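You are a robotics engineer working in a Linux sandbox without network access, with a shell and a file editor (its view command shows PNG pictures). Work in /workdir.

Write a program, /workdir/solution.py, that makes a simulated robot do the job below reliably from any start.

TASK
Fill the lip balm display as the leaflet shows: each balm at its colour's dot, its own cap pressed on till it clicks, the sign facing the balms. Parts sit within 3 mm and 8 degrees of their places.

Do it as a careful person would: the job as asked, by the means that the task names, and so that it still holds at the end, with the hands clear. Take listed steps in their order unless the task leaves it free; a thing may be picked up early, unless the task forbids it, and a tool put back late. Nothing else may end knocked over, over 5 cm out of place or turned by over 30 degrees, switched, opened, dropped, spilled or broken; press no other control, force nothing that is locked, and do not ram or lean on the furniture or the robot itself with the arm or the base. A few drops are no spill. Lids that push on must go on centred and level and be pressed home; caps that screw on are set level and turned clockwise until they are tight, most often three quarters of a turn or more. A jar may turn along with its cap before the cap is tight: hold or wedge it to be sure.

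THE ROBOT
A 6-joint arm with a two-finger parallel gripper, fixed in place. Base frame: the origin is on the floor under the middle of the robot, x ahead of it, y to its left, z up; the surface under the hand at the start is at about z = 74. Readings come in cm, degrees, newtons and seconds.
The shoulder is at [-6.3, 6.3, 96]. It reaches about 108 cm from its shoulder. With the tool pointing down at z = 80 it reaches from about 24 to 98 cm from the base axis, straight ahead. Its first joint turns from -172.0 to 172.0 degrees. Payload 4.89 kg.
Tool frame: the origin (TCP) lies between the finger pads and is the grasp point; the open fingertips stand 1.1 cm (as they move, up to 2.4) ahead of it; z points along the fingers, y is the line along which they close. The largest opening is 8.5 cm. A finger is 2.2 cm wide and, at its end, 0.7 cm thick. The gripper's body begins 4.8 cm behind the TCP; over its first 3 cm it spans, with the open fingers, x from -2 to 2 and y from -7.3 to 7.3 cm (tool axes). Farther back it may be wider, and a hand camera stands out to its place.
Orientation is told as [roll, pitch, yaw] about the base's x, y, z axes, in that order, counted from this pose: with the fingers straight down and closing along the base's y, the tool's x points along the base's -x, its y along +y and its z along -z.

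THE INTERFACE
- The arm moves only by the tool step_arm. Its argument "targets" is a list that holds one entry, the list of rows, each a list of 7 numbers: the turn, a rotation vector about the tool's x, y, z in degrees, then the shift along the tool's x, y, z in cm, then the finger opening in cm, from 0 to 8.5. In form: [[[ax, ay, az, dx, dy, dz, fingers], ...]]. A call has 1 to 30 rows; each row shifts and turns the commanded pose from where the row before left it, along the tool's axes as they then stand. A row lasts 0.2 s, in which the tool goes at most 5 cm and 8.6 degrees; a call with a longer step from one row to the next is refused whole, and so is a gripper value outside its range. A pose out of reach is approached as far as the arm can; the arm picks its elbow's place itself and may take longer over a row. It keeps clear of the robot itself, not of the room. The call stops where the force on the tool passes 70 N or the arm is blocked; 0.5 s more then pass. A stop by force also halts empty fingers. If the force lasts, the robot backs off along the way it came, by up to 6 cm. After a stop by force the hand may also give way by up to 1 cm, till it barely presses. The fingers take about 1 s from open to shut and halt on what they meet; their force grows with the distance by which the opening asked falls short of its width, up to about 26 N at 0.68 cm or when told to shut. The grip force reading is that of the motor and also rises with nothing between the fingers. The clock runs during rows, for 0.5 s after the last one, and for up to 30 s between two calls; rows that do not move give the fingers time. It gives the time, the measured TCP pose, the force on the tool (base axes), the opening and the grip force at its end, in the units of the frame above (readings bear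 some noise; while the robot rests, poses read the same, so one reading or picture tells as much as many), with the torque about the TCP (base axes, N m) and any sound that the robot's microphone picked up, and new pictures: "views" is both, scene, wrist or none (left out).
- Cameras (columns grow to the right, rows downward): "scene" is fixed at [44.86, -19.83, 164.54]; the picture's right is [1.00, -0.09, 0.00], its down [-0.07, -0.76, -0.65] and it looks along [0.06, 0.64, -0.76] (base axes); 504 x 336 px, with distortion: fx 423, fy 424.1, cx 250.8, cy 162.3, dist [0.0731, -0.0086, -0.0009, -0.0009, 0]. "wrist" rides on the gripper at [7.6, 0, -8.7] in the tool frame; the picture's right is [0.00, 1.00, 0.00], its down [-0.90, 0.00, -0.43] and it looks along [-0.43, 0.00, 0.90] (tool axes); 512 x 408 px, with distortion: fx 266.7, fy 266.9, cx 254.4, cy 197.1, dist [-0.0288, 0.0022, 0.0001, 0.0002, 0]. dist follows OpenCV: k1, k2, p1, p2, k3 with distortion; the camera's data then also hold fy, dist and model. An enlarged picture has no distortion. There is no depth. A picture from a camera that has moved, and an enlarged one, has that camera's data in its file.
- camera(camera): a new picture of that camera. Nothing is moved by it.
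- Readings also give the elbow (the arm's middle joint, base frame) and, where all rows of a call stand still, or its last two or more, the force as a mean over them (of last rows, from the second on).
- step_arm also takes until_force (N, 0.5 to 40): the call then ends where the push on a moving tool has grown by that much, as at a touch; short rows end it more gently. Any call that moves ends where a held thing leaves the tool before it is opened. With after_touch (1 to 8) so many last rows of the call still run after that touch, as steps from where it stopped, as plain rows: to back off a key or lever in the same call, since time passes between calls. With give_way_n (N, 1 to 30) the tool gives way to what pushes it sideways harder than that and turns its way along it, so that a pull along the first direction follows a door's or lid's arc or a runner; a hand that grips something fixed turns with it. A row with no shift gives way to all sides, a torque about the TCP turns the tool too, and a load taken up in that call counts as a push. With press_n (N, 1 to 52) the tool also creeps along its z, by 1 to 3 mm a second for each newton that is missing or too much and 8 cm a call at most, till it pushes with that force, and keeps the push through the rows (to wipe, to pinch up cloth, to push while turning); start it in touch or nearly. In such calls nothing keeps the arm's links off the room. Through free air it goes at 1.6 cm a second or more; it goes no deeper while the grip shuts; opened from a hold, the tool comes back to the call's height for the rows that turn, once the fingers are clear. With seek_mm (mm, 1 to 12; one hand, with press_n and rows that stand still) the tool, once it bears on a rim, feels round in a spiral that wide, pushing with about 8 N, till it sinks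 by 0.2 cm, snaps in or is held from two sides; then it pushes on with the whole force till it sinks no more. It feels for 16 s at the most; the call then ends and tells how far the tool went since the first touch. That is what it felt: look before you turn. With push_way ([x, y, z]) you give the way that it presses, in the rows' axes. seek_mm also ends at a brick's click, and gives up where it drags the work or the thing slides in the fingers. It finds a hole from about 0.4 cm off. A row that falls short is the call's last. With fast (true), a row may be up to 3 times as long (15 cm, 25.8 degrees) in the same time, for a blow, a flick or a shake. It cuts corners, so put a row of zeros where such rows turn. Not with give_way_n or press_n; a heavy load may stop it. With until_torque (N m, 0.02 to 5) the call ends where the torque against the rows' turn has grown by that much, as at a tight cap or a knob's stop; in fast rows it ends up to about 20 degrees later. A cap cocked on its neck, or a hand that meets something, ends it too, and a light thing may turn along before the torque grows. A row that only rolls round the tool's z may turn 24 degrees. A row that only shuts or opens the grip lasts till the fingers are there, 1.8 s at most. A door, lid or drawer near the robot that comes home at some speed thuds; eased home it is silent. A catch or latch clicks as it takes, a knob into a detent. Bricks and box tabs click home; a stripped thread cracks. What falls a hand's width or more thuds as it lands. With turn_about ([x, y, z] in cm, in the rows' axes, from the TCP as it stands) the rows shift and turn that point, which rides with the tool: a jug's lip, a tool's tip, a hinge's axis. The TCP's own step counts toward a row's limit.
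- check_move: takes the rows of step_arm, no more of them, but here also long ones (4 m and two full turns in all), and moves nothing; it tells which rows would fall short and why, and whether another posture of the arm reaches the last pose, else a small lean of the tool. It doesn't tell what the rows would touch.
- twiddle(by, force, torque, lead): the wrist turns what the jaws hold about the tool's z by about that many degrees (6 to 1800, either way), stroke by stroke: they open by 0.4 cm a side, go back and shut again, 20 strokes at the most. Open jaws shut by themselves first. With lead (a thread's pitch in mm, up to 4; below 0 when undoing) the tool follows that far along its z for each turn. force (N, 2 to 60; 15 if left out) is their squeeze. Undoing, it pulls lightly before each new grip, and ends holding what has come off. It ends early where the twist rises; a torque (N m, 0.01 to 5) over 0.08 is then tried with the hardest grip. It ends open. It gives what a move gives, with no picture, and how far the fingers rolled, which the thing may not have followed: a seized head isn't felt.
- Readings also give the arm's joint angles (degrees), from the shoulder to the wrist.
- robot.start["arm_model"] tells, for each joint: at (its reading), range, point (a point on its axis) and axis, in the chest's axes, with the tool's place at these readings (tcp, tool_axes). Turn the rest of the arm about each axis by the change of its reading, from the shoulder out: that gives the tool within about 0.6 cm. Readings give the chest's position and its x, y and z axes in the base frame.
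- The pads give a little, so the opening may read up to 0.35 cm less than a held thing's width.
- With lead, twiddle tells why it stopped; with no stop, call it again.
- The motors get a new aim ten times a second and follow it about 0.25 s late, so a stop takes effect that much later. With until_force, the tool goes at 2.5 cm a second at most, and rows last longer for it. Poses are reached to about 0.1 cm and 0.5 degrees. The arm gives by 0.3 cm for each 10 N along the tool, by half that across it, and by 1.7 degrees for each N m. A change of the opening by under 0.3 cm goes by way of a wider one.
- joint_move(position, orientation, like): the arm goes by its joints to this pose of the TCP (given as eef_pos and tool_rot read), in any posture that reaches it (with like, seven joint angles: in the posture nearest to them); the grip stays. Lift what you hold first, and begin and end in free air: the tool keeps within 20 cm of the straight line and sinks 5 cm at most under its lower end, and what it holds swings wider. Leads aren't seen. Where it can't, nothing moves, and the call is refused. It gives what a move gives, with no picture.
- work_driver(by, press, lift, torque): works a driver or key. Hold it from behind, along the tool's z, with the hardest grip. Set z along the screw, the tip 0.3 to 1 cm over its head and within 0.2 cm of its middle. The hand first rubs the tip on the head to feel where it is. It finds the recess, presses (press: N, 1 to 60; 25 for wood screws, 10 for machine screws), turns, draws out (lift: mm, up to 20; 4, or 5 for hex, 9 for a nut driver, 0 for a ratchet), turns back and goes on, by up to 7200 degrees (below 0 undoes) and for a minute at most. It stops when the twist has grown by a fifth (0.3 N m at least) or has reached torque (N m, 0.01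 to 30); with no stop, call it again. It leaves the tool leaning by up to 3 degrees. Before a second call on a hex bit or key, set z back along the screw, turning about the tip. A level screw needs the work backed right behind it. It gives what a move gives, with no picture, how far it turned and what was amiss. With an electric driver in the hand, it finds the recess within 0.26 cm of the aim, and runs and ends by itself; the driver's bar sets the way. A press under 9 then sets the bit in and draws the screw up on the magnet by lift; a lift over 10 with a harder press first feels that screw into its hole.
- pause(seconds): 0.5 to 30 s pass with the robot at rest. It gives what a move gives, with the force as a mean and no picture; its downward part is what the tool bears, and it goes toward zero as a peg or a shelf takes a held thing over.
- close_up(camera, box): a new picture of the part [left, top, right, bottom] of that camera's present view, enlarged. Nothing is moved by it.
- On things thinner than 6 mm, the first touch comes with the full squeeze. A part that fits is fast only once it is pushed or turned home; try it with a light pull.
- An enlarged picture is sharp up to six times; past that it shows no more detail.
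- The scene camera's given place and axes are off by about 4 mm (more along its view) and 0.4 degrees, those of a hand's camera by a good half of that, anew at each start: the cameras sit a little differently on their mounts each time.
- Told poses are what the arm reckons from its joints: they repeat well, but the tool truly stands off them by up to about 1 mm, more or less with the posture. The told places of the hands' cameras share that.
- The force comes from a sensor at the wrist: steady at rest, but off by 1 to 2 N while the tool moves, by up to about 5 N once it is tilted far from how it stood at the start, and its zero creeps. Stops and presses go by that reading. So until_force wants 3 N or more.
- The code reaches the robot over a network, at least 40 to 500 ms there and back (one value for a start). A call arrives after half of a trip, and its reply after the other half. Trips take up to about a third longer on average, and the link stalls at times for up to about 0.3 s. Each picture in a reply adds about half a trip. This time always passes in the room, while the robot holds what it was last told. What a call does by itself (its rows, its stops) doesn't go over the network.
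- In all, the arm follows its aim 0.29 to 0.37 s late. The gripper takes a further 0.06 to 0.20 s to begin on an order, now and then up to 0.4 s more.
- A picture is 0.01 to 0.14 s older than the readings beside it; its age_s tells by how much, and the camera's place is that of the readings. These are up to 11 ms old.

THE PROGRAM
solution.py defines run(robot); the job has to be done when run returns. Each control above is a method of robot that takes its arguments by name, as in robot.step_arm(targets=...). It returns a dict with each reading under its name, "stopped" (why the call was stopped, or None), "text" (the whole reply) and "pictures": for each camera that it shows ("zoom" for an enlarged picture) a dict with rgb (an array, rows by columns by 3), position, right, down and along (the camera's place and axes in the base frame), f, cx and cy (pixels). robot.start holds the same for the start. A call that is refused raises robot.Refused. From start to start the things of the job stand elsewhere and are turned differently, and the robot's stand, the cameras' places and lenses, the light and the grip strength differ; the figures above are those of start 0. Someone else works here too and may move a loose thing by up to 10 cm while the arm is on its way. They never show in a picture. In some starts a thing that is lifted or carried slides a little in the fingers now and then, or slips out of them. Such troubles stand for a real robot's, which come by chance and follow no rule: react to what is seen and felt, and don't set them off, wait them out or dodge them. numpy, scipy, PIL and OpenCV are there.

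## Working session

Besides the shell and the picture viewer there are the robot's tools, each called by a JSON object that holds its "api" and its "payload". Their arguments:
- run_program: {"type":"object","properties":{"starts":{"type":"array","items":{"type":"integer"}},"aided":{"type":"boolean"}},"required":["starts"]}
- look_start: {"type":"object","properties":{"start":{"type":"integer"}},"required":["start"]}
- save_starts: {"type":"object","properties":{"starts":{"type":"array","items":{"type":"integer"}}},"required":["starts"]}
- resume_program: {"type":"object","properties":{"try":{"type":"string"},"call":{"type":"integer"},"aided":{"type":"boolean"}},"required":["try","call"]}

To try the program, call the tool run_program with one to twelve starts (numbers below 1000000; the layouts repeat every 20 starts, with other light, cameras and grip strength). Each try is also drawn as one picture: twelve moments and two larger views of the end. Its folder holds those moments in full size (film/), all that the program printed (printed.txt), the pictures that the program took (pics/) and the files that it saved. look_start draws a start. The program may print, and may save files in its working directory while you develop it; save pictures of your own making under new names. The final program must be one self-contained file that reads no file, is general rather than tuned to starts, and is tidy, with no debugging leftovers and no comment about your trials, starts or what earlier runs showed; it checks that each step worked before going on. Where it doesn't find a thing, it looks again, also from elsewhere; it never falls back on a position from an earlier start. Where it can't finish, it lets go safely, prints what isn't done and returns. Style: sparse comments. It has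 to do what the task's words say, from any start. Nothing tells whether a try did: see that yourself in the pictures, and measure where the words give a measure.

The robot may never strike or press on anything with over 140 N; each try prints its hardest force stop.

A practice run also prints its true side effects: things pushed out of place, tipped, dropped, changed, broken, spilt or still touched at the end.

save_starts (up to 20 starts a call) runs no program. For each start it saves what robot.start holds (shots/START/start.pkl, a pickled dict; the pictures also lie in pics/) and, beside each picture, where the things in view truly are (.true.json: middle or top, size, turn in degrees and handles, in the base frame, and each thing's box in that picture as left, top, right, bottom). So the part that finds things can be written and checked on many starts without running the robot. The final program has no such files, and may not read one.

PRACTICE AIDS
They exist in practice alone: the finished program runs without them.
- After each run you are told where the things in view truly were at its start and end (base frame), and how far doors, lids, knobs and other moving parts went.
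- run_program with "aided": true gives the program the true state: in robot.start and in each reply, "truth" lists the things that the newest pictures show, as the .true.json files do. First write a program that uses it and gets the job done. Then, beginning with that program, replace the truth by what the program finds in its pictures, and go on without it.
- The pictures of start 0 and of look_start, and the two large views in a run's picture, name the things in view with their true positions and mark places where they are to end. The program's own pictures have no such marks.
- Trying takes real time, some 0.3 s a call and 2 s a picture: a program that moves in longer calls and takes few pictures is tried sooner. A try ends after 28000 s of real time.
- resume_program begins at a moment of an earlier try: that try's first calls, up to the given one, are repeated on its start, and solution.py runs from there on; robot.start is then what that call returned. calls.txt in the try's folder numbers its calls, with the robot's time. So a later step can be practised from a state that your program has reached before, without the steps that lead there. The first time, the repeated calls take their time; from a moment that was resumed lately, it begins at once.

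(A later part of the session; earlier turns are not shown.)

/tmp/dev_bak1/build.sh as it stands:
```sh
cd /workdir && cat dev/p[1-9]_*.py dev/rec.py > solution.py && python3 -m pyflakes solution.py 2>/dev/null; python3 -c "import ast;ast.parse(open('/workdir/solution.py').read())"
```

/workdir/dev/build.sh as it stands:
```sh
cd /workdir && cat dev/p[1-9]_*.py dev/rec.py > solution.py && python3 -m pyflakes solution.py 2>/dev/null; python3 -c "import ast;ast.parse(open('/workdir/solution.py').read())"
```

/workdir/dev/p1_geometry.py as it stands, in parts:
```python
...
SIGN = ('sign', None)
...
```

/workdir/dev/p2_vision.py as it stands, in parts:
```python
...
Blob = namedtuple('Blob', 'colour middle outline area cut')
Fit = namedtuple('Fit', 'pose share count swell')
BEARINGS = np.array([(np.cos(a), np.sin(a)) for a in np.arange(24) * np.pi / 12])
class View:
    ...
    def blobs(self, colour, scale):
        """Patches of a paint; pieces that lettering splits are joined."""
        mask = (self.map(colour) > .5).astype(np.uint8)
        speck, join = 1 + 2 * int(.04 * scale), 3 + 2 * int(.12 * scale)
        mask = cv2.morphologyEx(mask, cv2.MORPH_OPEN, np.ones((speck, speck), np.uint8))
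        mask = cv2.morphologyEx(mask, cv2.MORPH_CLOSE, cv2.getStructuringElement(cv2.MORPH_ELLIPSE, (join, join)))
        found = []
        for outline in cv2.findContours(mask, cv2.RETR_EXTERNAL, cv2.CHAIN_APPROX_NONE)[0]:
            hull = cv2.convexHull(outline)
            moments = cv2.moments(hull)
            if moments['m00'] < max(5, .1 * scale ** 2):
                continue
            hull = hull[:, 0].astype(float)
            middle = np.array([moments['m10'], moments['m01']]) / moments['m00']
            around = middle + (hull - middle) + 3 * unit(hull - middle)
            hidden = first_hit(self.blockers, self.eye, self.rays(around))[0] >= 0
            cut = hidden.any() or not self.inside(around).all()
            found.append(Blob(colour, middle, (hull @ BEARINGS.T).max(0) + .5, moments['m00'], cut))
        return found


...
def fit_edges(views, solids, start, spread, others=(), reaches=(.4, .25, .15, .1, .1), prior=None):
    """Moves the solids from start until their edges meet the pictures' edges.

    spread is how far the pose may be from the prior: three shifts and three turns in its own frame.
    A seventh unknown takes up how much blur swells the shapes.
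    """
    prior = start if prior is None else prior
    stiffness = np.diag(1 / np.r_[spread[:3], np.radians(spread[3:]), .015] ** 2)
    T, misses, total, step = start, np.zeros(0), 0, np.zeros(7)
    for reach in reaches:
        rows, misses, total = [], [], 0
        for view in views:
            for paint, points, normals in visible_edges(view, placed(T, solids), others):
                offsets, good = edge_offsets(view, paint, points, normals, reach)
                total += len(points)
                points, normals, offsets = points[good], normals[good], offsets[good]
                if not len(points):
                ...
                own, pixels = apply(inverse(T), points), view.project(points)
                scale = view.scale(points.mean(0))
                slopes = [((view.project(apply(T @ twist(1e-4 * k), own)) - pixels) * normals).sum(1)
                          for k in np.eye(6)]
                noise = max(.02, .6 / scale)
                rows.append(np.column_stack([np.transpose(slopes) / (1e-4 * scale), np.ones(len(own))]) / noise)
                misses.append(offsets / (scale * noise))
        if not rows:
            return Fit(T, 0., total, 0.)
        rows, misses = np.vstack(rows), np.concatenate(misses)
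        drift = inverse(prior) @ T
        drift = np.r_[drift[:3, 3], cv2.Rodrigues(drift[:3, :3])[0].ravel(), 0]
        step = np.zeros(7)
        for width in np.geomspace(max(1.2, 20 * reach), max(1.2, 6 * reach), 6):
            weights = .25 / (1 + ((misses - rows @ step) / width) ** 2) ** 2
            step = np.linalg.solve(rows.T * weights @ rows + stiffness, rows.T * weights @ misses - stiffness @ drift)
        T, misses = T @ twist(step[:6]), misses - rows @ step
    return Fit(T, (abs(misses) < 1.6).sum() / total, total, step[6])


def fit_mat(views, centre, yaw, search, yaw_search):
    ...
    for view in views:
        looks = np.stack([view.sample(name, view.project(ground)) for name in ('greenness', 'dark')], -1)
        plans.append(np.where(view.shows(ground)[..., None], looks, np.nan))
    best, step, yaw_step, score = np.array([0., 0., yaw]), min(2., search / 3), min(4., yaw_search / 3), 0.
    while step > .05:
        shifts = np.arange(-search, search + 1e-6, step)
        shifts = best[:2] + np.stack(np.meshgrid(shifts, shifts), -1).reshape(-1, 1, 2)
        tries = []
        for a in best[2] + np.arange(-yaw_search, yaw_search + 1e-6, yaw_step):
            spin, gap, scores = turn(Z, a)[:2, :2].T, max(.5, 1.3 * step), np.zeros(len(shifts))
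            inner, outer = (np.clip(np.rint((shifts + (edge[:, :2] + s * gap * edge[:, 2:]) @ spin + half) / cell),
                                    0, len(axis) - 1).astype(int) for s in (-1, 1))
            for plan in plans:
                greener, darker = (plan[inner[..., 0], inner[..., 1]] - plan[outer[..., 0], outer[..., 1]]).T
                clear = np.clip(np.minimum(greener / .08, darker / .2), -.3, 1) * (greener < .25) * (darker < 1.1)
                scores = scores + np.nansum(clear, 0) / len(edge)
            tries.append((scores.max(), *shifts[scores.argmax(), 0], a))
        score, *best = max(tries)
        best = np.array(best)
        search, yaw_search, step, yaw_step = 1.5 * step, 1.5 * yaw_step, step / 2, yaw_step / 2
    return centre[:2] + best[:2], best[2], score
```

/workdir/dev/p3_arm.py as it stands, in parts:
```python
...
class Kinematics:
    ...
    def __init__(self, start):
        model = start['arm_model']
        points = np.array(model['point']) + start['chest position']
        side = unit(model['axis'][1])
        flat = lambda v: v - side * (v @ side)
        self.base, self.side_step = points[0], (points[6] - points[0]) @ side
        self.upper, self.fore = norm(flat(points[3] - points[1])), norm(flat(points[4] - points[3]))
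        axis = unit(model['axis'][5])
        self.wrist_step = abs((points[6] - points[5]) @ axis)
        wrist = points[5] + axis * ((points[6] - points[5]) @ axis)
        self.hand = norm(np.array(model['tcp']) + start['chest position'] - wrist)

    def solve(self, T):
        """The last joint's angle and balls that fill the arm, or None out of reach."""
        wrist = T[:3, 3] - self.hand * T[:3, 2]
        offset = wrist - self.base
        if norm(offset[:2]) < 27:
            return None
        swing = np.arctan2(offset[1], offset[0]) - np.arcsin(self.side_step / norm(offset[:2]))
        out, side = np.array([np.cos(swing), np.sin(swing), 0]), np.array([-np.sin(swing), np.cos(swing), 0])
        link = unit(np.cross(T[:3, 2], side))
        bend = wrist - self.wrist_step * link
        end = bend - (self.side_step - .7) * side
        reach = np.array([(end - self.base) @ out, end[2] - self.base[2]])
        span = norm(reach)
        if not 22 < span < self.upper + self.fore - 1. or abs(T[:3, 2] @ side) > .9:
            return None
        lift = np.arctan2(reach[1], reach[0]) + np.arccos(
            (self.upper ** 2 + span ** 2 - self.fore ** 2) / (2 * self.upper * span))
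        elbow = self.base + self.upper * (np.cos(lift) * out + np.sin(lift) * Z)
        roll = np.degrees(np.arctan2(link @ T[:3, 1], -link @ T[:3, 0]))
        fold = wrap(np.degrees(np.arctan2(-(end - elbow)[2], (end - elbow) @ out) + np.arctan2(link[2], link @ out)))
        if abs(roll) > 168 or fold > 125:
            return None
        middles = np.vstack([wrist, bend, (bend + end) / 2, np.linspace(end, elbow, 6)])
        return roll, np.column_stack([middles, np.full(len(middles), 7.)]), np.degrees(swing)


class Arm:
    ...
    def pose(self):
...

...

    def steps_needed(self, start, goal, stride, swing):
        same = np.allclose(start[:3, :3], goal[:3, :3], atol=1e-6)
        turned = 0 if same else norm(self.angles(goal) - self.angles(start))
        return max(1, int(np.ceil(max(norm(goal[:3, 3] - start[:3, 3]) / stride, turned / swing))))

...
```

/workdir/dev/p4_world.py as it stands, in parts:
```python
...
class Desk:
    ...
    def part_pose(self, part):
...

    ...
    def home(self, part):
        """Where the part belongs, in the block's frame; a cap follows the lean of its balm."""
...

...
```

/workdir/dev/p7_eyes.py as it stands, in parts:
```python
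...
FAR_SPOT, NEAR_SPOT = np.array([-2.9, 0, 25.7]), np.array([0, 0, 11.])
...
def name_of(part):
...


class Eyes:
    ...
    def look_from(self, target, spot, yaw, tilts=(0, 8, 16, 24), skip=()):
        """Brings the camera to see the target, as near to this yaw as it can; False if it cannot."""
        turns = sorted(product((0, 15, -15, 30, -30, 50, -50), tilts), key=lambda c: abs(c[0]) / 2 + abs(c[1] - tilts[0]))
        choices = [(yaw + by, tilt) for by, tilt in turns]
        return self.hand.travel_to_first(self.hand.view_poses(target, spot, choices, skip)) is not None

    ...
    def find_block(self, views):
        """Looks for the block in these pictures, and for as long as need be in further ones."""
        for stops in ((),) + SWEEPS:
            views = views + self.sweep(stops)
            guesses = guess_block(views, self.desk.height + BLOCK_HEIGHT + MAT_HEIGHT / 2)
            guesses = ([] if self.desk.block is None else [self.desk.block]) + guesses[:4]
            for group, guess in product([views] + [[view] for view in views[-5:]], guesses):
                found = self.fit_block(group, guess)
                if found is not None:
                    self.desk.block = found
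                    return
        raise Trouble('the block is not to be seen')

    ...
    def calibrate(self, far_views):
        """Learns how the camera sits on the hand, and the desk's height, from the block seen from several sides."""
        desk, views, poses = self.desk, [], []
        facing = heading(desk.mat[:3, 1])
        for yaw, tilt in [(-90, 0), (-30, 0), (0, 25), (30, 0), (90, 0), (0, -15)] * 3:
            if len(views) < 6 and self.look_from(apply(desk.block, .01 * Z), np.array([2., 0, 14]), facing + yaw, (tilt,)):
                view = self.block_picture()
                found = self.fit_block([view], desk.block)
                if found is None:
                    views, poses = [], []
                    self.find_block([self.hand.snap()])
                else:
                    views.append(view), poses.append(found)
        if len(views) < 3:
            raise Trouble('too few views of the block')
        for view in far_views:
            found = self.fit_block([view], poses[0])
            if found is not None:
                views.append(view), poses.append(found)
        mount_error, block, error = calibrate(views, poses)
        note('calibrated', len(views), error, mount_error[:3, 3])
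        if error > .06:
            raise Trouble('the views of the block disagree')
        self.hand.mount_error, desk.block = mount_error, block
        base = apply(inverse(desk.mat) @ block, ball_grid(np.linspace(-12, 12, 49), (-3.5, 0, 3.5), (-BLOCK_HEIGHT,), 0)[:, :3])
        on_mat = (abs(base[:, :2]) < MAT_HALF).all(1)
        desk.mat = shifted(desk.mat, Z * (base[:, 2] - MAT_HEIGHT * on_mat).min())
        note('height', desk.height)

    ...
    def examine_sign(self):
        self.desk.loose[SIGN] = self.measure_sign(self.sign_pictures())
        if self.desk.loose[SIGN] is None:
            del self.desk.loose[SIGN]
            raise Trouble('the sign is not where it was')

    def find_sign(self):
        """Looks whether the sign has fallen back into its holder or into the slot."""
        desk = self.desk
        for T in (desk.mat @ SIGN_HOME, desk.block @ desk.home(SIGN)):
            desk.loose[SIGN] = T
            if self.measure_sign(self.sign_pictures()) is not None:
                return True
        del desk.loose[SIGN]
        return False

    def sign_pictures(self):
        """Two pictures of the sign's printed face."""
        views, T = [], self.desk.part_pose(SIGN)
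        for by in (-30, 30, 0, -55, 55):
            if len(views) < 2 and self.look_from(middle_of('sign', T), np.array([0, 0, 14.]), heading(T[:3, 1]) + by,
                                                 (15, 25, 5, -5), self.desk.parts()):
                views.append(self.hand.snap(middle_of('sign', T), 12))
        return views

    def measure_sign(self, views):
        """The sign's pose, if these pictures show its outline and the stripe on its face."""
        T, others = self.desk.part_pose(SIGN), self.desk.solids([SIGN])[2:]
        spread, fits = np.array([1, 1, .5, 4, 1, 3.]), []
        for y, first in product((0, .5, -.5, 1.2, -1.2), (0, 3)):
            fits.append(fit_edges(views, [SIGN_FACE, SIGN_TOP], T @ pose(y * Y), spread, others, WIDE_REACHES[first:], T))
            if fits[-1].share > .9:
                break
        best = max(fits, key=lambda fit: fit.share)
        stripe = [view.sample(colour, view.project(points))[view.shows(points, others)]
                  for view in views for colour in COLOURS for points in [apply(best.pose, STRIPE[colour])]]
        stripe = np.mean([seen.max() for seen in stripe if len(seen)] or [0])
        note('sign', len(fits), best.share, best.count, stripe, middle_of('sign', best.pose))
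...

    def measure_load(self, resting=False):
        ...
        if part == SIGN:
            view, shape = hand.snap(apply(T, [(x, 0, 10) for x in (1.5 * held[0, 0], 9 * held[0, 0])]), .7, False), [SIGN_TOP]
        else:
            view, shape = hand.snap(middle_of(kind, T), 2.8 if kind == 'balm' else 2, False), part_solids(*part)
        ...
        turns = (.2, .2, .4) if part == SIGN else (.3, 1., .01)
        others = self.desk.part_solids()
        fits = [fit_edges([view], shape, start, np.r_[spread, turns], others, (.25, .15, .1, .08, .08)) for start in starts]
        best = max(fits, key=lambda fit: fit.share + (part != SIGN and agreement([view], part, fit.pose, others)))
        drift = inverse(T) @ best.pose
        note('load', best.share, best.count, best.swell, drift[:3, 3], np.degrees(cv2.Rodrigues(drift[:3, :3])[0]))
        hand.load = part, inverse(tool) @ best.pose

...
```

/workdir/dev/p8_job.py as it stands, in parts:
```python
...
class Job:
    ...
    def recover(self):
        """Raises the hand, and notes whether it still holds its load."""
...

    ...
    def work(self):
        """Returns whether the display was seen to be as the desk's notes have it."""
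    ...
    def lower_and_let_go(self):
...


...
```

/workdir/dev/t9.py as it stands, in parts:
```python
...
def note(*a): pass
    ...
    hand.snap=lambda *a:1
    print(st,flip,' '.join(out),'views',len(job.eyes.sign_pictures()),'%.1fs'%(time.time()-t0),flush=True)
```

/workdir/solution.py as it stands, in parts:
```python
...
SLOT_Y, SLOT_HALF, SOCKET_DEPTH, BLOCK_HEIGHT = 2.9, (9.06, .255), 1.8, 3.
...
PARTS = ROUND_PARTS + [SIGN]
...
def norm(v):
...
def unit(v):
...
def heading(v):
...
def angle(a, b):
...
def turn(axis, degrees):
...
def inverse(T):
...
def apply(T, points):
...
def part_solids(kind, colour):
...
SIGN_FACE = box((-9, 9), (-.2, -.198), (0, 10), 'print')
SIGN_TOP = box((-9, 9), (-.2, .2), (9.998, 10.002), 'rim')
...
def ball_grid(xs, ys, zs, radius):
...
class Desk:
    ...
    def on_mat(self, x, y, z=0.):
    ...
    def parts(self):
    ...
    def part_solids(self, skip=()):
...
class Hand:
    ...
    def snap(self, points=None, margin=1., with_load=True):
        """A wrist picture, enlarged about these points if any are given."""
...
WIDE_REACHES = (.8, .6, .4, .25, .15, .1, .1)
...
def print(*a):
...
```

```bash
cd /workdir; cat dev/p8_*.py; cat dev/rec.py; cat dev/inject.py
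```

```text
# ---------------------------------------------------------------- the job

MOST_TRIES = 10


class Job:
    def __init__(self, robot):
        self.desk = Desk()
        self.hand = Hand(robot, self.desk)
        self.arm, self.eyes, self.planner = self.hand.arm, Eyes(self.hand), Planner(self.hand)
        self.tries, self.misses, self.lost_at, self.taken_at = Counter(), Counter(), {}, None

    def has_grip(self):
        return self.arm.width > .6 * THICKNESS[self.hand.holding[0]]

    def feel(self, goal, force, stride=.08):
        """Creeps toward goal until it meets this force; returns whether it did."""
        stopped = self.arm.line(goal, stride, until_force=force)
        note('feel', bool(stopped), (goal - self.arm.pose)[:3, 3], self.arm.force)
        if self.hand.load and not self.has_grip():
            raise Trouble(f'the {name_of(self.hand.holding)} has slipped out')
        return bool(stopped)

    def choose_grasp(self, part):
        """The best grasp from which the part can be fitted or, failing that, be left somewhere better."""
        T, fallback = self.desk.loose[part], None
        for grasp in islice(self.planner.grasps(part, T), 30):
            held = in_hand(grasp.pose, T, part[0])
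            fits = next(self.planner.fittings(part, held), None) is not None
            rests = not (fits or fallback or part == SIGN) and next(self.planner.rests(part, held), None) is not None
            if (fits or rests) and self.hand.route(shifted(grasp.pose, self.planner.approach_rise(grasp.pose) * Z)):
                if fits or T[2, 2] < .7:
                    return grasp
                fallback = grasp
        if fallback is None:
            raise Trouble(f'no way to take the {name_of(part)}')
        return fallback

    def approach(self, part):
        """Brings the open hand over the part; returns the grasp, corrected by a last look."""
        desk, eyes, kind = self.desk, self.eyes, part[0]
        self.arm.grip(3.2)
        for _ in range(4):
            if part == SIGN:
                eyes.examine_sign()
            elif abs(desk.loose[part][2, 2]) < .998 and part not in eyes.ends_known:
                eyes.inspect(part)
            before, grasp = desk.loose[part], self.choose_grasp(part)
            rise = self.planner.approach_rise(grasp.pose)
            note('grasp', part, tool_angles(grasp.pose), grasp.opening)
            self.arm.grip(min(grasp.opening, 3.6))
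            self.hand.travel(shifted(grasp.pose, rise * Z))
            self.arm.grip(grasp.opening)
            if part == SIGN:
                return grasp
            eyes.examine(part)
            now = desk.loose[part]
            grasp = grasp._replace(pose=shifted(grasp.pose, middle_of(kind, now) - middle_of(kind, before)))
            if (now[:3, 2] @ before[:3, 2] > 0 and is_same(kind, now, before, 1.2, 10 if kind == 'cap' else 6)
                    and self.planner.grasp_cost(part, grasp) is not None):
                return grasp
        raise Trouble(f'the {name_of(part)} does not look the same twice')

    def grasp(self, part):
        """Closes the fingers on the part; returns the pose that it had."""
        hand, arm, kind = self.hand, self.arm, part[0]
        grasp = self.approach(part)
        rise = self.planner.approach_rise(grasp.pose)
        hand.move(shifted(grasp.pose, (rise - 1) * Z))
        hand.move(shifted(grasp.pose, .5 * Z), .5, until_force=6)
        if self.feel(grasp.pose, 4, .1):
            hand.rise(.15)
        arm.grip(0.)
        T = self.desk.loose.pop(part)
        note('gripped', arm.width, arm.force)
        self.eyes.forget(part)
        held = in_hand(arm.pose, T, kind)
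        if arm.width < .15 or not -.4 < arm.width - (LENGTH if is_endwise(held) else THICKNESS)[kind] < .45:
            arm.grip(grasp.opening)
            raise Trouble(f'the {name_of(part)} is not between the fingers')
        hand.load, self.taken_at = (part, held), arm.aim
        self.eyes.measure_load(resting=True)
        return T

    def let_go(self, room):
        """Opens the fingers by this much; returns the pose that the part had."""
        held, self.hand.load = self.hand.load[1], None
        T = self.arm.pose @ held
        self.arm.grip(round(min(self.arm.width + room, 8.5), 1))
        return T

    def set_down(self):
        hand, (part, held) = self.hand, self.hand.load
        above = hand.travel_to_first(shifted(T, 2.5 * Z) for T in self.planner.rests(part, held))
        if above is None:
            raise Trouble(f'no place to leave the {name_of(part)}')
        note('rest', tool_angles(above))
        if not self.feel(shifted(above, -1.1 * Z), 4, .3):
            self.feel(shifted(above, -3.2 * Z), 3)
        hand.rise(.05)
        self.desk.loose[part] = resting(part[0], self.let_go(1.6), self.desk.height)
        self.misses[part] = 0
        hand.rise(6)

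    def line_up(self, part):
        """Holds the part over its place, as both are seen from there; returns the tool's pose for seating it."""
        hand, arm, desk = self.hand, self.arm, self.desk
        rise = TRAVEL[part[0]] + HOVER
        for _ in range(4):
            hovers = (shifted(T, rise * desk.block[:3, 2]) for T in self.planner.fittings(*hand.load))
            if hand.travel_to_first(hovers) is None:
                return None
            for _ in range(3):
                if not self.has_grip():
                    raise Trouble(f'the {name_of(part)} has slipped out')
                self.eyes.measure_load()
                if not self.eyes.measure_place(part):
                    break
                goal, now = desk.block @ desk.home(part), arm.pose @ hand.load[1]
                change = goal[:3, :3] @ now[:3, :3].T if part == SIGN else swing(now[:3, 2], goal[:3, 2])
                error, (x, y, z) = np.degrees(norm(cv2.Rodrigues(change)[0].ravel())), apply(inverse(goal), now[:3, 3])
                note('line up', error, x, y, z - rise)
                if error < (.5 if part == SIGN else 2.5) and np.hypot(x, y) < .6:
                    return shifted(arm.aim, (goal - now)[:3, 3])
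                if error > 8 or np.hypot(x, y) > 1.5:
                    break
                axes = change @ arm.aim[:3, :3]
                hand.move(pose(apply(goal, rise * Z) - axes @ hand.load[1][:3, 3], axes), 1.)
        self.misses[part] += 1
        raise Trouble(f'the {name_of(part)} will not line up')

    def push_home(self, part, seat, up):
        """Pushes the held part down until it bears or, if it is a cap, clicks."""
        is_cap = part[0] == 'cap'
        self.feel(shifted(seat, (-1.3 if is_cap else -.7) * up), 15 if is_cap else 5)
        if is_cap and not self.arm.sounds:
            self.feel(shifted(self.arm.aim, -1.2 * up), 22)

    def release(self, part, up):
        hand, arm = self.hand, self.arm
        hand.move(shifted(arm.aim, up * GIVE * max(arm.force @ up, 0)))
        self.let_go(.9)
        self.desk.fitted[part] = self.desk.home(part)
        hand.move(shifted(arm.aim, 5 * up), 1.5)
        if part != SIGN:
            self.eyes.check_fitted(part, [self.eyes.part_picture(part)])

    def insert(self, part, seat):
        hand, arm, kind = self.hand, self.arm, part[0]
        up, mouth = (self.desk.block @ self.desk.home(part))[:3, 2], TRAVEL[kind]

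        def at(height):
            return shifted(seat, height * up)

        def height():
            return (arm.pose - seat)[:3, 3] @ up

        arm.sounds.clear()
        hand.move(at(max(height(), mouth + .8)), 1.)
        if self.feel(at(mouth + .4), 5, .3) or self.feel(at(.6), 8):
            arm.seek(-up, 9)
            note('sought', height(), arm.reading['stopped'], (arm.pose - at(height()))[:3, 3])
            seat = shifted(seat, (arm.pose - at(height()))[:3, 3])
        if height() < mouth - .4:
            self.push_home(part, seat, up)
        note('seated', height(), arm.force, arm.sounds)
        if not (arm.sounds if kind == 'cap' else height() < mouth - .7):
            self.misses[part] += 1
            hand.move(at(height() + mouth + HOVER), 1.)
            raise Trouble(f'the {name_of(part)} does not go home')
        self.release(part, up)

    def advance(self, part):
        """Takes the part one step on: into its place, or onto the desk where it is easier to take."""
        desk, hand = self.desk, self.hand
        if not hand.load:
            if part not in desk.loose and not self.eyes.search(part, self.lost_at.get(part)):
                self.tries[part] += 3
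                raise Trouble(f'the {name_of(part)} is not to be seen')
            self.lost_at[part] = desk.loose[part][:3, 3]
            T = self.grasp(part)
            if desk.is_home(part, T):
                self.arm.sounds.clear()
                self.push_home(part, self.arm.aim, T[:3, 2])
                self.release(part, T[:3, 2])
                return
            hand.rise(4.5 if is_upright(T) else 3)
        seat = self.line_up(part) if part == SIGN or desk.has_home(part) and self.misses[part] < 2 else None
        if seat is not None:
            self.insert(part, seat)
        elif part == SIGN:
            raise Trouble('no way to the slot')
        else:
            self.set_down()

    def check_display(self):
        views = self.eyes.sign_pictures()
        self.eyes.find_block(views)
        for part in list(self.desk.fitted):
            self.eyes.check_fitted(part, views)

    def put_back(self):
        """Returns the load to where it was taken from."""
        self.hand.travel(shifted(self.taken_at, 5 * Z))
        self.feel(self.taken_at, 5, .3)
        part = self.hand.holding
        self.desk.loose[part] = self.let_go(1.6)
        self.hand.rise(6)

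    def recover(self):
        """Raises the hand, and notes whether it still holds its load."""
        hand = self.hand
        if hand.load and not self.has_grip():
            self.lost_at[hand.holding], hand.load = self.arm.pose[:3, 3], None
        if self.desk.mat is not None:
            self.arm.line(hand.over(self.arm.aim, 9), 1.5)

    def attempt(self, step, *arguments):
        try:
            step(*arguments)
            return True
        except Exception as trouble:
            note('TRACE', '' if isinstance(trouble, Trouble) else __import__('traceback').format_exc())
            print(f'setback: {trouble}')
            self.recover()
            return False

    def next_part(self):
        """Balms come first, then caps, then the sign; of each kind, those that stand and have given no trouble."""
        desk, tries = self.desk, self.tries
        left = [part for part in PARTS if part not in desk.fitted and desk.has_home(part) and tries[part] < MOST_TRIES]
        due = [part for part in left if part[0] == left[0][0]]
        return min(due, default=None, key=lambda p: (tries[p] // 3, p in desk.loose and not is_upright(desk.loose[p])))

    def work(self):
        """Returns whether the display was seen to be as the desk's notes have it."""
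        if not any(self.attempt(self.eyes.survey) for _ in range(3)):
            return False
        tries = self.tries
        while tries[None] < 5:
            part = self.hand.holding or self.next_part()
            tries[part] += 1
            if part is None:
                if self.attempt(self.check_display):
                    return True
            elif tries[part] <= MOST_TRIES:
                self.attempt(self.advance, part)
            elif not self.attempt(self.put_back) and tries[part] > MOST_TRIES + 2:
                self.lower_and_let_go()
        return False

    def lower_and_let_go(self):
        arm = self.arm
        arm.line(shifted(arm.aim, (self.desk.height - self.hand.lowest(arm.aim)) * Z), .4, until_force=5)
        self.let_go(1.6)
        self.recover()


def run(robot):
    job, checked = Job(robot), False
    try:
        checked = job.work()
    finally:
        if job.hand.load:
            job.lower_and_let_go()
        job.recover()
        left = [name_of(part) for part in PARTS if part not in job.desk.fitted]
        if left:
            print('not in place: ' + ', '.join(left))
        print('the display is filled' if checked and not left else 'the job is not done, or could not be checked')


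import pickle as _pickle, time as _time
class _Rec:
    def __init__(s, robot):
        s.r, s.start, s.Refused, s.log = robot, robot.start, robot.Refused, []
        s.keep('start', {}, robot.start, 0)
    def keep(s, name, kw, r, dt):
        r = dict(r); r['pictures'] = {c: {k: v for k, v in p.items() if k != 'rgb'} for c, p in (r.get('pictures') or {}).items()}
        s.log.append((name, kw, r, dt))
    def __getattr__(s, name):
        def call(**kw):
            t = _time.time(); r = getattr(s.r, name)(**kw); s.keep(name, kw, r, _time.time() - t); return r
        return call
_run = run
def run(robot):
    r = _Rec(robot); globals()['REC'] = r; t = _time.time()
    try: _run(r)
    finally:
        _pickle.dump((r.log, globals().get('EXTRA')), open('log.pkl', 'wb'))
        pics = [l[3] for l in r.log[1:] if l[2]['pictures']]
        print('WALL %.0f s, calls %d (%.0f s), pictures %d (%.0f s)' % (_time.time() - t, len(r.log), sum(l[3] for l in r.log), len(pics), sum(pics)))

def _fmt(v):
    if isinstance(v, (float, np.floating)): return '%.2f' % v
    if isinstance(v, np.ndarray): return '[' + ' '.join(_fmt(float(x)) for x in v.ravel()) + ']'
    if isinstance(v, (list, tuple)): return '(' + ' '.join(_fmt(x) for x in v) + ')'
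    return str(v)
def note(*a):
    import builtins
    with open('notes.txt', 'a') as f: f.write('%d t%.0f ' % (len(REC.log) - 1, next(l[2]['t'] for l in REC.log[::-1] if 't' in l[2])) + ' '.join(_fmt(x) for x in a) + '\n')
def print(*a):
    import builtins
    builtins.print(*a); note('PRINT', *a)
    j = globals().get('JOB')
    if j: EXTRA.append((len(REC.log) - 1, _copy.deepcopy(j.desk.__dict__), j.hand.mount_error, _copy.deepcopy(j.hand.load), j.arm.aim))
import copy as _copy
EXTRA = []
_init = Job.__init__
def _keep(self, robot):
    _init(self, robot); globals()['JOB'] = self
Job.__init__ = _keep
# usage: inject.py start:mode ...  -> appends fault injection to solution.py
import sys,pickle
table={}
for a in sys.argv[1:]:
    st,mode=a.split(':'); e=pickle.load(open(f'/workdir/shots/{st}/start.pkl','rb'))['eef_pos']; table['%.1f %.1f'%tuple(e[:2])]=(mode,int(st))
open('/workdir/solution.py','a').write('''
_TABLE=%r
def _mode():
    m,s=_TABLE.get('%%.1f %%.1f'%%tuple(REC.start['eef_pos'][:2]),('',0))
    if 'RNG' not in globals(): globals()['RNG']=np.random.default_rng(s)
    return m
_line_up=Job.line_up
_drops=Counter()
def _drop(job):
    _drops[job.hand.holding]+=1; note('INJECT drop',job.hand.holding,job.arm.pose[:3,3]); job.arm.grip(3.); job.arm.grip(0.); raise Trouble('injected drop')
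def _bad_line_up(self,part):
    seat=_line_up(self,part); m=_mode()
    if seat is not None and m=='side':
        e=turn(Z,RNG.uniform(0,360))@X*RNG.uniform(.2,.4); note('INJECT',e); seat=shifted(seat,e)
    if seat is not None and m=='hover' and part!=SIGN and not _drops[part] and RNG.random()<.35:
        self.arm.line(shifted(self.arm.aim,turn(Z,RNG.uniform(0,360))@X*RNG.uniform(0,1.2)+Z*RNG.uniform(0,3)),1.); _drop(self)
    return seat
Job.line_up=_bad_line_up
_move=Hand.move
def _bad_move(self,goal,stride=2.,**o):
    m=_mode()
    if self.load and stride>3.2 and not _drops[self.holding] and norm((goal-self.arm.aim)[:2,3])>5 and (m=='carry' and self.holding!=SIGN and RNG.random()<.4 or m=='sign' and self.holding==SIGN and RNG.random()<.7):
        _move(self,self.arm.between(self.arm.aim,goal,[RNG.uniform(.1,1)])[0],stride); _drop(JOB)
    _move(self,goal,stride,**o)
Hand.move=_bad_move
'''%table)
```

```bash
cd /workdir/dev; mkdir -p /tmp/dev_bak2; cp *.py /tmp/dev_bak2/; python3 - <<'E'
import re
def sub(f,a,b,n=1):
    s=open(f).read(); assert s.count(a)>=1,(f,a); assert n!=1 or s.count(a)==1,(f,a,s.count(a)); open(f,'w').write(s.replace(a,b))
# sign pictures take a pose
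sub('p7_eyes.py','''    def sign_pictures(self):
        """Two pictures of the sign's printed face."""
        views, T = [], self.desk.part_pose(SIGN)
''','''    def sign_pictures(self, T):
        """Two pictures of the printed face of a sign in this pose."""
        views = []
''')
sub('p7_eyes.py','self.desk.loose[SIGN] = self.measure_sign(self.sign_pictures())','self.desk.loose[SIGN] = self.measure_sign(self.sign_pictures(self.desk.loose[SIGN]))')
sub('p7_eyes.py','if self.measure_sign(self.sign_pictures()) is not None:','if self.measure_sign(self.sign_pictures(T)) is not None:')
sub('p8_job.py','views = self.eyes.sign_pictures()','views = self.eyes.sign_pictures(self.desk.block @ self.desk.home(SIGN))')
E
cat n.sh; ls ../runs; for s in 44 46; do d=$(ls -d ../runs/*014*$s* 2>/dev/null); echo $d; done; awk 'length>120{print FILENAME": "FNR": "length}' p[1-9]_*.py
```

```text
# usage: n.sh run from to [exclude-regex]
awk -v a=$2 -v b=$3 '$1>=a && $1<=b' runs/$1/notes.txt | grep -v -E " (${4:-zzz}) " | sed 's/stopped in row \([0-9]*\): /@\1 /; s/; the commanded pose is now the measured one//; s/the force on the tool changed by as much as was asked; the commanded pose now lies on the row.s line, as far along as the tool got/touch/' | cut -c1-170
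002_start3
003_start0
004_start4
005_start4
006_start11
006_start18
007_start0
007_start16
007_start17
007_start2
007_start5
007_start9
008_start0
008_start11
008_start4
009_start20
009_start21
009_start22
009_start23
009_start25
009_start26
009_start27
009_start29
009_start31
009_start34
012_start24
012_start25
012_start28
012_start30
012_start32
012_start33
012_start35
012_start36
012_start37
012_start38
013_start24
013_start33
013_start40
013_start44
013_start46
013_start47
013_start53
013_start55
014_start33
014_start44
014_start46
014_start48
014_start49
014_start51
014_start53
014_start55
../runs/014_start44
../runs/014_start46
p7_eyes.py: 31: 122
p7_eyes.py: 38: 125
p7_eyes.py: 103: 123
p7_eyes.py: 122: 128
p7_eyes.py: 244: 122
p7_eyes.py: 260: 126
p7_eyes.py: 271: 124
```

```bash
cd /workdir; grep -n -B12 -A14 "no way to take" runs/014_start44/notes.txt | cut -c1-170 | head -70; echo ------; grep -n -B14 -A12 "not between" runs/014_start46/notes.txt | cut -c1-170 | head -60
```

```text
26-38 t82 TRACE 
27-38 t82 PRINT setback: injected drop
28-40 t86 TRACE 
29-40 t86 PRINT setback: stopped in row 5: the held thing left the tool
30-49 t100 block 1.00 1227 [-0.01 -0.01 0.02]
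31-49 t100 survey 4 ()
32-53 t120 ends 0.53
33-53 t120 examined (balm red) 2 True [33.91 55.67 75.41] [0.72 -0.69 -0.01]
34-54 t122 grasp (balm red) [46.26 15.00 0.00] 8.10
35-59 t134 ends 1.82
36-59 t134 examined (balm red) 3 False [33.91 55.69 75.38] [0.72 -0.69 0.01]
37-59 t134 TRACE 
38:59 t134 PRINT setback: no way to take the red balm
39-61 t142 grasp (balm orange) [105.00 -0.00 0.00] 3.20
40-65 t149 ends 1.46
41-65 t149 examined (balm orange) 5 False [22.02 58.51 77.89] [0.00 -0.01 1.00]
42-68 t156 feel False [-0.13 -0.08 0.02] [0.00 0.20 0.10]
43-69 t158 gripped 1.55 [0.13 0.23 0.16]
44-70 t158 load 0.67 45 -0.00 [-0.01 -0.03 -0.00] [0.08 -0.13 0.00]
45-75 t167 load 0.82 45 0.00 [0.01 0.03 0.03] [0.09 -0.26 -0.00]
46-76 t167 block 1.00 240 [0.05 -0.01 -0.06]
47-76 t167 line up 0.16 0.02 0.14 -0.01
48-78 t171 feel False [0.02 -0.00 0.01] [0.50 0.30 -0.10]
49-79 t176 feel False [-0.00 0.02 -0.03] [0.30 0.10 0.00]
50-80 t179 feel True [-0.04 0.01 -0.77] [-0.10 0.30 0.60]
51-80 t179 seated 0.07 [-0.10 0.30 0.60] ()
52-84 t185 fitted (balm orange) 0.72 [0.01 0.00 0.02] 0.54
------
194-326 t686 block 0.98 100 [0.03 -0.00 0.06]
195-327 t686 fitted (balm orange) 0.70 [0.04 -0.03 0.02] 0.49
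196-327 t686 line up 0.45 -0.03 -0.07 -0.07
197-329 t691 feel False [0.01 -0.03 -0.00] [0.00 0.30 -0.20]
198-330 t696 feel False [-0.04 -0.03 0.14] [0.40 0.20 0.40]
199-331 t700 feel True [-0.05 -0.02 -1.20] [0.70 0.60 0.50]
200-331 t700 seated -0.10 [0.70 0.60 0.50] (snap)
201-335 t705 fitted (cap orange) 0.73 [0.01 0.11 0.00] 0.42
202-336 t707 grasp (cap yellow) [15.00 -0.00 0.00] 3.30
203-340 t713 ends ((0.03 True))
204-340 t713 examined (cap yellow) 5 False [70.39 15.98 75.75] [-0.01 -0.00 1.00]
205-343 t721 feel False [0.00 0.00 0.00] [0.40 0.30 -0.20]
206-344 t723 gripped 0.00 [0.21 0.21 -0.10]
207-345 t725 TRACE 
208:345 t725 PRINT setback: the yellow cap is not between the fingers
209-354 t743 block 0.99 628 [-0.02 -0.01 -0.07]
210-354 t743 survey 4 ()
211-358 t753 ends ((0.04 True) (0.02 True))
212-358 t753 examined (cap yellow) 2 False [79.88 15.36 75.62] [0.00 0.00 1.00]
213-359 t755 grasp (cap yellow) [-120.00 -0.00 0.00] 3.30
214-363 t761 ends ((0.04 True) (0.03 True) (0.03 True))
215-363 t761 examined (cap yellow) 3 False [79.86 15.36 75.68] [0.00 -0.00 1.00]
216-366 t769 feel False [-0.02 0.07 -0.07] [0.30 0.20 0.00]
217-367 t771 gripped 1.73 [0.07 0.04 0.12]
218-368 t771 load 0.00 0 0.00 [0.00 0.00 0.00] [0.00 0.00 0.00]
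219-372 t781 load 0.92 25 0.01 [-0.00 -0.05 -0.03] [0.04 0.15 0.00]
220-373 t781 block 0.99 172 [-0.01 0.02 0.04]
```

```bash
cd /workdir/dev; python3 - <<'E'
def sub(f,a,b):
    s=open(f).read(); assert s.count(a)==1,(f,a,s.count(a)); open(f,'w').write(s.replace(a,b))
# p2
sub('p2_vision.py',"'pose share count swell'","'pose share count'")
sub('p2_vision.py',"return Fit(T, 0., total, 0.)","return Fit(T, 0., total)")
sub('p2_vision.py',"/ total, total, step[6])","/ total, total)")
sub('p2_vision.py',"T, misses, total, step = start, np.zeros(0), 0, np.zeros(7)","T = start")
sub('p2_vision.py',"around = middle + (hull - middle) + 3 * unit(hull - middle)","around = hull + 3 * unit(hull - middle)")
sub('p2_vision.py',"""        for a in best[2] + np.arange(-yaw_search, yaw_search + 1e-6, yaw_step):
            spin, gap, scores = turn(Z, a)""","""        for trial in best[2] + np.arange(-yaw_search, yaw_search + 1e-6, yaw_step):
            spin, gap, scores = turn(Z, trial)""")
sub('p2_vision.py',"*shifts[scores.argmax(), 0], a))","*shifts[scores.argmax(), 0], trial))")
# p3
sub('p3_arm.py',"        flat = lambda v: v - side * (v @ side)\n","        flat = points - np.outer(points @ side, side)\n")
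sub('p3_arm.py',"norm(flat(points[3] - points[1])), norm(flat(points[4] - points[3]))","norm(flat[3] - flat[1]), norm(flat[4] - flat[3])")
sub('p3_arm.py',"The last joint's angle and balls that fill the arm, or None out of reach.","The last joint's angle, balls that fill the arm and the first joint's angle; None out of reach.")
sub('p3_arm.py',"        swing = np.arctan2(offset[1]","        slew = np.arctan2(offset[1]")
sub('p3_arm.py',"np.array([np.cos(swing), np.sin(swing), 0]), np.array([-np.sin(swing), np.cos(swing), 0])","np.array([np.cos(slew), np.sin(slew), 0]), np.array([-np.sin(slew), np.cos(slew), 0])")
sub('p3_arm.py',"7.)]), np.degrees(swing)","7.)]), np.degrees(slew)")
sub('p3_arm.py',"def steps_needed(self, start, goal, stride, swing):","def steps_needed(self, start, goal, stride, degrees):")
sub('p3_arm.py',"turned / swing","turned / degrees")
# p7
sub('p7_eyes.py',"""        turns = sorted(product((0, 15, -15, 30, -30, 50, -50), tilts), key=lambda c: abs(c[0]) / 2 + abs(c[1] - tilts[0]))
        choices = [(yaw + by, tilt) for by, tilt in turns]
""","""        turns = product((0, 15, -15, 30, -30, 50, -50), tilts)
        choices = [(yaw + by, tilt) for by, tilt in sorted(turns, key=lambda c: abs(c[0]) / 2 + abs(c[1] - tilts[0]))]
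""")
sub('p7_eyes.py',"""        views = []
        for x, y, yaw in stops:
            if self.look_from(self.desk.on_mat(x, y), FAR_SPOT, heading(self.desk.mat[:3, 1]) + yaw, skip=self.desk.parts()):
""","""        views, facing = [], heading(self.desk.mat[:3, 1])
        for x, y, yaw in stops:
            if self.look_from(self.desk.on_mat(x, y), FAR_SPOT, facing + yaw, skip=self.desk.parts()):
""")
sub('p7_eyes.py',"""        facing = heading(desk.mat[:3, 1])
        for yaw, tilt in [(-90, 0), (-30, 0), (0, 25), (30, 0), (90, 0), (0, -15)] * 3:
            if len(views) < 6 and self.look_from(apply(desk.block, .01 * Z), np.array([2., 0, 14]), facing + yaw, (tilt,)):
""","""        facing, spot = heading(desk.mat[:3, 1]), np.array([2., 0, 14])
        for yaw, tilt in [(-90, 0), (-30, 0), (0, 25), (30, 0), (90, 0), (0, -15)] * 3:
            if len(views) < 6 and self.look_from(apply(desk.block, .01 * Z), spot, facing + yaw, (tilt,)):
""")
sub('p7_eyes.py',"""                else:
                    views.append(view), poses.append(found)
""","""                else:
                    views.append(view)
                    poses.append(found)
""")
sub('p7_eyes.py',"""            if found is not None:
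                views.append(view), poses.append(found)
""","""            if found is not None:
                views.append(view)
                poses.append(found)
""")
sub('p7_eyes.py',"""        base = apply(inverse(desk.mat) @ block, ball_grid(np.linspace(-12, 12, 49), (-3.5, 0, 3.5), (-BLOCK_HEIGHT,), 0)[:, :3])
""","""        underside = list(product(np.linspace(-12, 12, 49), (-3.5, 0, 3.5), (-BLOCK_HEIGHT,)))
        base = apply(inverse(desk.mat) @ block, underside)
""")
sub('p7_eyes.py',"""            fits.append(fit_edges(views, [SIGN_FACE, SIGN_TOP], T @ pose(y * Y), spread, others, WIDE_REACHES[first:], T))
""","""            start = T @ pose(y * Y)
            fits.append(fit_edges(views, [SIGN_FACE, SIGN_TOP], start, spread, others, WIDE_REACHES[first:], T))
""")
sub('p7_eyes.py',"""            view, shape = hand.snap(apply(T, [(x, 0, 10) for x in (1.5 * held[0, 0], 9 * held[0, 0])]), .7, False), [SIGN_TOP]
""","""            rim = apply(T, [(x * held[0, 0], 0, 10) for x in (1.5, 9)])
            view, shape = hand.snap(rim, .7, False), [SIGN_TOP]
""")
sub('p7_eyes.py',"""        others = self.desk.part_solids()
        fits = [fit_edges([view], shape, start, np.r_[spread, turns], others, (.25, .15, .1, .08, .08)) for start in starts]
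""","""        others, reaches = self.desk.part_solids(), (.25, .15, .1, .08, .08)
        fits = [fit_edges([view], shape, start, np.r_[spread, turns], others, reaches) for start in starts]
""")
sub('p7_eyes.py',"""        drift = inverse(T) @ best.pose
        note('load', best.share, best.count, best.swell, drift[:3, 3], np.degrees(cv2.Rodrigues(drift[:3, :3])[0]))
""","""        note('load', best.share, best.count, (inverse(T) @ best.pose)[:3, 3], angle(T[:3, 2], best.pose[:3, 2]))
""")
sub('p8_job.py',"""    job, checked = Job(robot), False
    try:
        checked = job.work()
    finally:
        if job.hand.load:
            job.lower_and_let_go()
        job.recover()
        left = [name_of(part) for part in PARTS if part not in job.desk.fitted]
        if left:
            print('not in place: ' + ', '.join(left))
        print('the display is filled' if checked and not left else 'the job is not done, or could not be checked')
""","""    job = Job(robot)
    checked = job.work()
    job.recover()
    left = [name_of(part) for part in PARTS if part not in job.desk.fitted]
    if left:
        print('not done: ' + ', '.join(left))
    else:
        print('the display is filled' if checked else 'all parts are placed, but the last check did not work')
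""")
E
cat > final.sh <<'E'
cd /workdir && cat dev/p[1-9]_*.py | grep -v -E "^\s*note\(" > solution.py && python3 -c "import ast;ast.parse(open('/workdir/solution.py').read())"; python3 -m pyflakes solution.py; grep -n "note(" solution.py; awk 'length>120{print FNR": "length}' solution.py; wc solution.py
E
sh final.sh; cat t9.py | head -60
```

```text
 1824 10840 87506 solution.py
exec(open('/workdir/dev/load.py').read())
# kinematic dry run of the plans
def note(*a): pass
class R: pass
for st in (range(20) if len(sys.argv)<2 else map(int,sys.argv[1:])):
  TR={t['name']:t for t in json.load(open(glob.glob(f'shots/{st}/pics/000_scene*.true.json')[0]))['things']}
  for flip in (0,1)[:1+any(t['tilt']>45 for t in TR.values())]:
    r=R(); r.start=pickle.load(open(f'shots/{st}/start.pkl','rb'))
    job=Job(r); desk,hand,pl,arm=job.desk,job.hand,job.planner,job.arm; arm.reading=dict(arm.reading); rows=[0]
    def line(goal,stride=4,**o):
        rows[0]+=arm.steps_needed(arm.aim,goal,stride,1.8*stride if stride>1 else 3)+4; arm.aim=goal; y,t,ro=tool_angles(goal); arm.reading.update(eef_pos=goal[:3,3],tool_rot=[ro,-t,y])
    def width(w): arm.opening=w; arm.reading['width']=w
    arm.line=line
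    desk.mat=pose([*(np.array(TR['header sign']['centre'][:2])-[21.55,-15.9]),74],turn(Z,-45))
    b=TR['marble display block']; desk.block=pose(np.array(b['centre'])+1.5*Z,turn(Z,b['yaw'])); desk.loose[SIGN]=desk.mat@SIGN_HOME
    for kind,c in ROUND_PARTS:
        t=TR.get(f'{c} lip balm' if kind=='balm' else f'{c} balm cap')
        if t is None: continue
        a=turn(Z,t['yaw']+90+180*flip)@X if t['tilt']>45 else Z
        desk.loose[kind,c]=along(np.array(t['centre'])-a*LENGTH[kind]/2,a)
    out=[]; t0=time.time()
    for part in sorted(ROUND_PARTS,key=lambda p:(p[0],p in desk.loose and not is_upright(desk.loose[p])))+[SIGN]:
        n=(part[1] or ' ')[0]+part[0][0]; steps=[]
        try:
          while part in desk.loose and len(steps)<5:
            width(3.2); g=job.choose_grasp(part); width(g.opening); hand.travel(shifted(g.pose,pl.approach_rise(g.pose)*Z)); line(g.pose)
            T=desk.loose.pop(part); hand.load=part,in_hand(g.pose,T,part[0]); width(THICKNESS[part[0]]); hand.rise(4.5 if is_upright(T) else 3); rows[0]=0
            h=hand.travel_to_first(shifted(P,(TRAVEL[part[0]]+HOVER)*Z) for P in pl.fittings(*hand.load))
            if h is None:
                if part==SIGN: raise Trouble('no way')
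                h=hand.travel_to_first(shifted(P,2.5*Z) for P in pl.rests(*hand.load))
                if h is None: raise Trouble('no rest')
                desk.loose[part]=resting(part[0],shifted(h,-2.5*Z)@hand.load[1],74)
            steps.append('%.0f>%.0f(%.0fs)'%(tool_angles(g.pose)[1],tool_angles(h)[1],rows[0]/5)); hand.load=None; hand.rise(3.5)
        except Trouble as e: steps.append('!!'+str(e)); hand.load=None; desk.loose.pop(part,None)
        if len(steps)>1 or part==SIGN or '!!' in ''.join(steps): out.append(n+':'+','.join(steps))
        desk.fitted[part]=desk.home(part)
    hand.snap=lambda *a:1
    print(st,flip,' '.join(out),'views',len(job.eyes.sign_pictures()),'%.1fs'%(time.time()-t0),flush=True)
python3.13: No module named pyflakes
```

```bash
cd /workdir; sed -i 's/python3 -m pyflakes solution.py; /python3 dev\/unused.py; /' dev/final.sh; sed -i 's/job.eyes.sign_pictures()/job.eyes.sign_pictures(desk.block@desk.home(SIGN))/' dev/t9.py; cat > dev/unused.py <<'E'
import ast,re,builtins
src=open('/workdir/solution.py').read(); t=ast.parse(src)
words=re.findall(r'[A-Za-z_]\w*',src)
from collections import Counter
c=Counter(words)
top=set()
for n in t.body:
    if isinstance(n,(ast.FunctionDef,ast.ClassDef)): top.add(n.name)
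    elif isinstance(n,ast.Assign):
        for m in ast.walk(n):
            if isinstance(m,ast.Name) and isinstance(m.ctx,ast.Store): top.add(m.id)
    elif isinstance(n,(ast.Import,ast.ImportFrom)):
        for a in n.names: top.add(a.asname or a.name)
for n in ast.walk(t):
    if isinstance(n,ast.FunctionDef) and c[n.name]<2 and not n.name.startswith('__'): print('unused def',n.name)
    if isinstance(n,ast.Attribute) and isinstance(n.ctx,ast.Store):
        if not any(isinstance(m,ast.Attribute) and m.attr==n.attr and isinstance(m.ctx,ast.Load) for m in ast.walk(t)): print('unused attr',n.attr)
for k in top:
    if c[k]<2 and k!='run': print('unused top',k)
def funcs(b):
    for n in b:
        if isinstance(n,ast.FunctionDef): yield n
        elif isinstance(n,ast.ClassDef): yield from funcs(n.body)
for f in funcs(t.body):
    st={m.id for m in ast.walk(f) if isinstance(m,ast.Name) and isinstance(m.ctx,ast.Store)}|{m.arg for m in ast.walk(f) if isinstance(m,ast.arg)}|{m.name for m in ast.walk(f) if isinstance(m,(ast.FunctionDef,ast.ExceptHandler)) and m is not f}
    ld={m.id for m in ast.walk(f) if isinstance(m,ast.Name) and isinstance(m.ctx,ast.Load)}
    for k in st-ld-{'_','self'}: print('unused local',f.name,k)
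    for k in ld-st-top-set(dir(builtins)): print('undefined',f.name,k)
    for k in st&top: print('shadows',f.name,k)
E
sh dev/final.sh; cat dev/load.py; sh dev/build.sh; python3 dev/t9.py 0 3 7
```

```text
unused def run
shadows angle a
shadows swing a
shadows along z
shadows along y
shadows tool_axes yaw
shadows tool_axes tilt
shadows tool_angles yaw
shadows cylinder x
shadows cylinder y
shadows ray_depth a
shadows part_solids colour
shadows block_marks colour
shadows block_marks x
shadows hand_solids x
shadows ball_grid z
shadows ball_grid x
shadows ball_grid y
shadows hand_balls z
shadows hand_balls y
shadows distortion y
shadows distortion x
shadows at_height z
shadows blobs colour
unused local edge_points b
shadows edge_points i
shadows edge_points z
shadows edge_points a
shadows fit_mat yaw
shadows fit_mat y
shadows fit_mat x
shadows fit_mat a
shadows pose yaw
shadows line a
shadows on_mat x
shadows on_mat z
shadows on_mat y
shadows home colour
shadows route a
shadows view_poses yaw
shadows view_poses tilt
shadows guess_block z
shadows guess_block colour
shadows guess_block x
shadows guess_block a
shadows calibrate y
shadows calibrate x
shadows guess_part a
shadows guess_leaning a
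shadows candidates colour
shadows candidates x
shadows candidates y
shadows locate colour
shadows in_hand z
shadows in_hand y
shadows grasp_options yaw
shadows grasp_options tilt
shadows rests yaw
shadows rests tilt
shadows rests x
shadows rests y
shadows look_from yaw
shadows look_from tilt
shadows sweep yaw
shadows sweep x
shadows sweep y
unused local find_mat score
shadows find_mat yaw
shadows place_mat yaw
shadows refit_mat yaw
shadows balance_colours y
shadows balance_colours x
shadows block_picture x
shadows block_picture y
shadows calibrate yaw
shadows calibrate tilt
shadows search y
shadows search x
shadows inspect yaw
shadows measure_sign colour
shadows measure_sign y
shadows measure_load x
shadows measure_load resting
shadows measure_place colour
unused local line_up z
shadows line_up z
shadows line_up x
shadows line_up y
 1824 10840 87506 solution.py
import pickle,glob,json,time,os,sys
for _f in sorted(glob.glob('/workdir/dev/p[1-9]_*.py')): exec(compile(open(_f).read(),_f,'exec'))
def load(d,last=10**9):
    log,extra=pickle.load(open(f'{d}/log.pkl','rb'))
    fs=[f for f in sorted(glob.glob(f'{d}/pics/*.png'),key=lambda f:int(os.path.basename(f).split('_')[0])) if not os.path.basename(f).startswith('000')]
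    k=0
    for i,(n,kw,r,dt) in enumerate(log[:last]):
        for c,p in sorted(r['pictures'].items()):
            if i==0:
                st=int(d.split('start')[-1]); f=f'/workdir/shots/{st}/pics/000_{c}.png'
                if not os.path.exists(f): f=f'{d}/pics/000_{c}.png'
            else: f=fs[k]; k+=1
            p['rgb']=cv2.imread(f)[...,::-1].copy(); p['file']=f
    return log,extra
def toolpose(log,i):
    while 'eef_pos' not in log[i][2]: i-=1
    r=log[i][2]; a=r['tool_rot']; return pose(r['eef_pos'],tool_axes(a[2],-a[1],a[0])),r['width']
def view_at(log,i,err=None):
    T,w=toolpose(log,i); return View(list(log[i][2]['pictures'].values())[0],placed(T,hand_solids(w))).corrected(np.eye(4) if err is None else err,1.)
def truth(log):
    return {t['name']:t for t in log[0][2]['truth']}
def draw(v,solids,others=(),k=1,col=(0,255,255)):
    im=cv2.resize(v.rgb,None,fx=k,fy=k,interpolation=cv2.INTER_CUBIC)
    for paint,pts,n in visible_edges(v,solids,others):
        for q in (v.project(pts)+.5)*k-.5: cv2.circle(im,(int(round(q[0])),int(round(q[1]))),1 if k>1 else 0,col,-1) if k>1 else cv2.rectangle(im,(int(round(q[0])),int(round(q[1]))),(int(round(q[0]))+1,int(round(q[1]))),col,-1)
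    return im
def sheet(ims,cols,out='/workdir/pics/a.png',size=None):
    size=size or (max(i.shape[1] for i in ims),max(i.shape[0] for i in ims))
    ims=[cv2.resize(i,size,interpolation=cv2.INTER_AREA) for i in ims]; ims+=[np.zeros_like(ims[0])]*(-len(ims)%cols)
    cv2.imwrite(out,np.vstack([np.hstack(ims[i:i+cols]) for i in range(0,len(ims),cols)])[...,::-1])
0 0 rb:-45>45(6s),-0>-0(5s) oc:45>-45(6s),-0>-0(4s)  s:-0>-0(10s) views 2 8.8s
0 1 rb:15>15(4s),-45>45(6s),-0>-0(5s) oc:-35>45(6s),-0>-0(4s)  s:-0>-0(10s) views 2 7.4s
3 0 gb:-45>45(6s),-0>-0(4s) oc:-30>45(6s),-0>-0(5s) bc:-40>45(6s),-0>-0(4s)  s:-0>-0(9s) views 2 8.8s
3 1 gb:45>-45(6s),-0>-0(4s) oc:45>-45(6s),-0>-0(4s) bc:40>-50(6s),-0>-0(4s)  s:-0>-0(9s) views 2 8.3s
7 0 yc:45>-45(6s),-0>-0(4s)  s:-0>-0(10s) views 2 6.1s
7 1 yc:-35>45(6s),-0>-0(4s)  s:-0>-0(10s) views 2 6.1s
```

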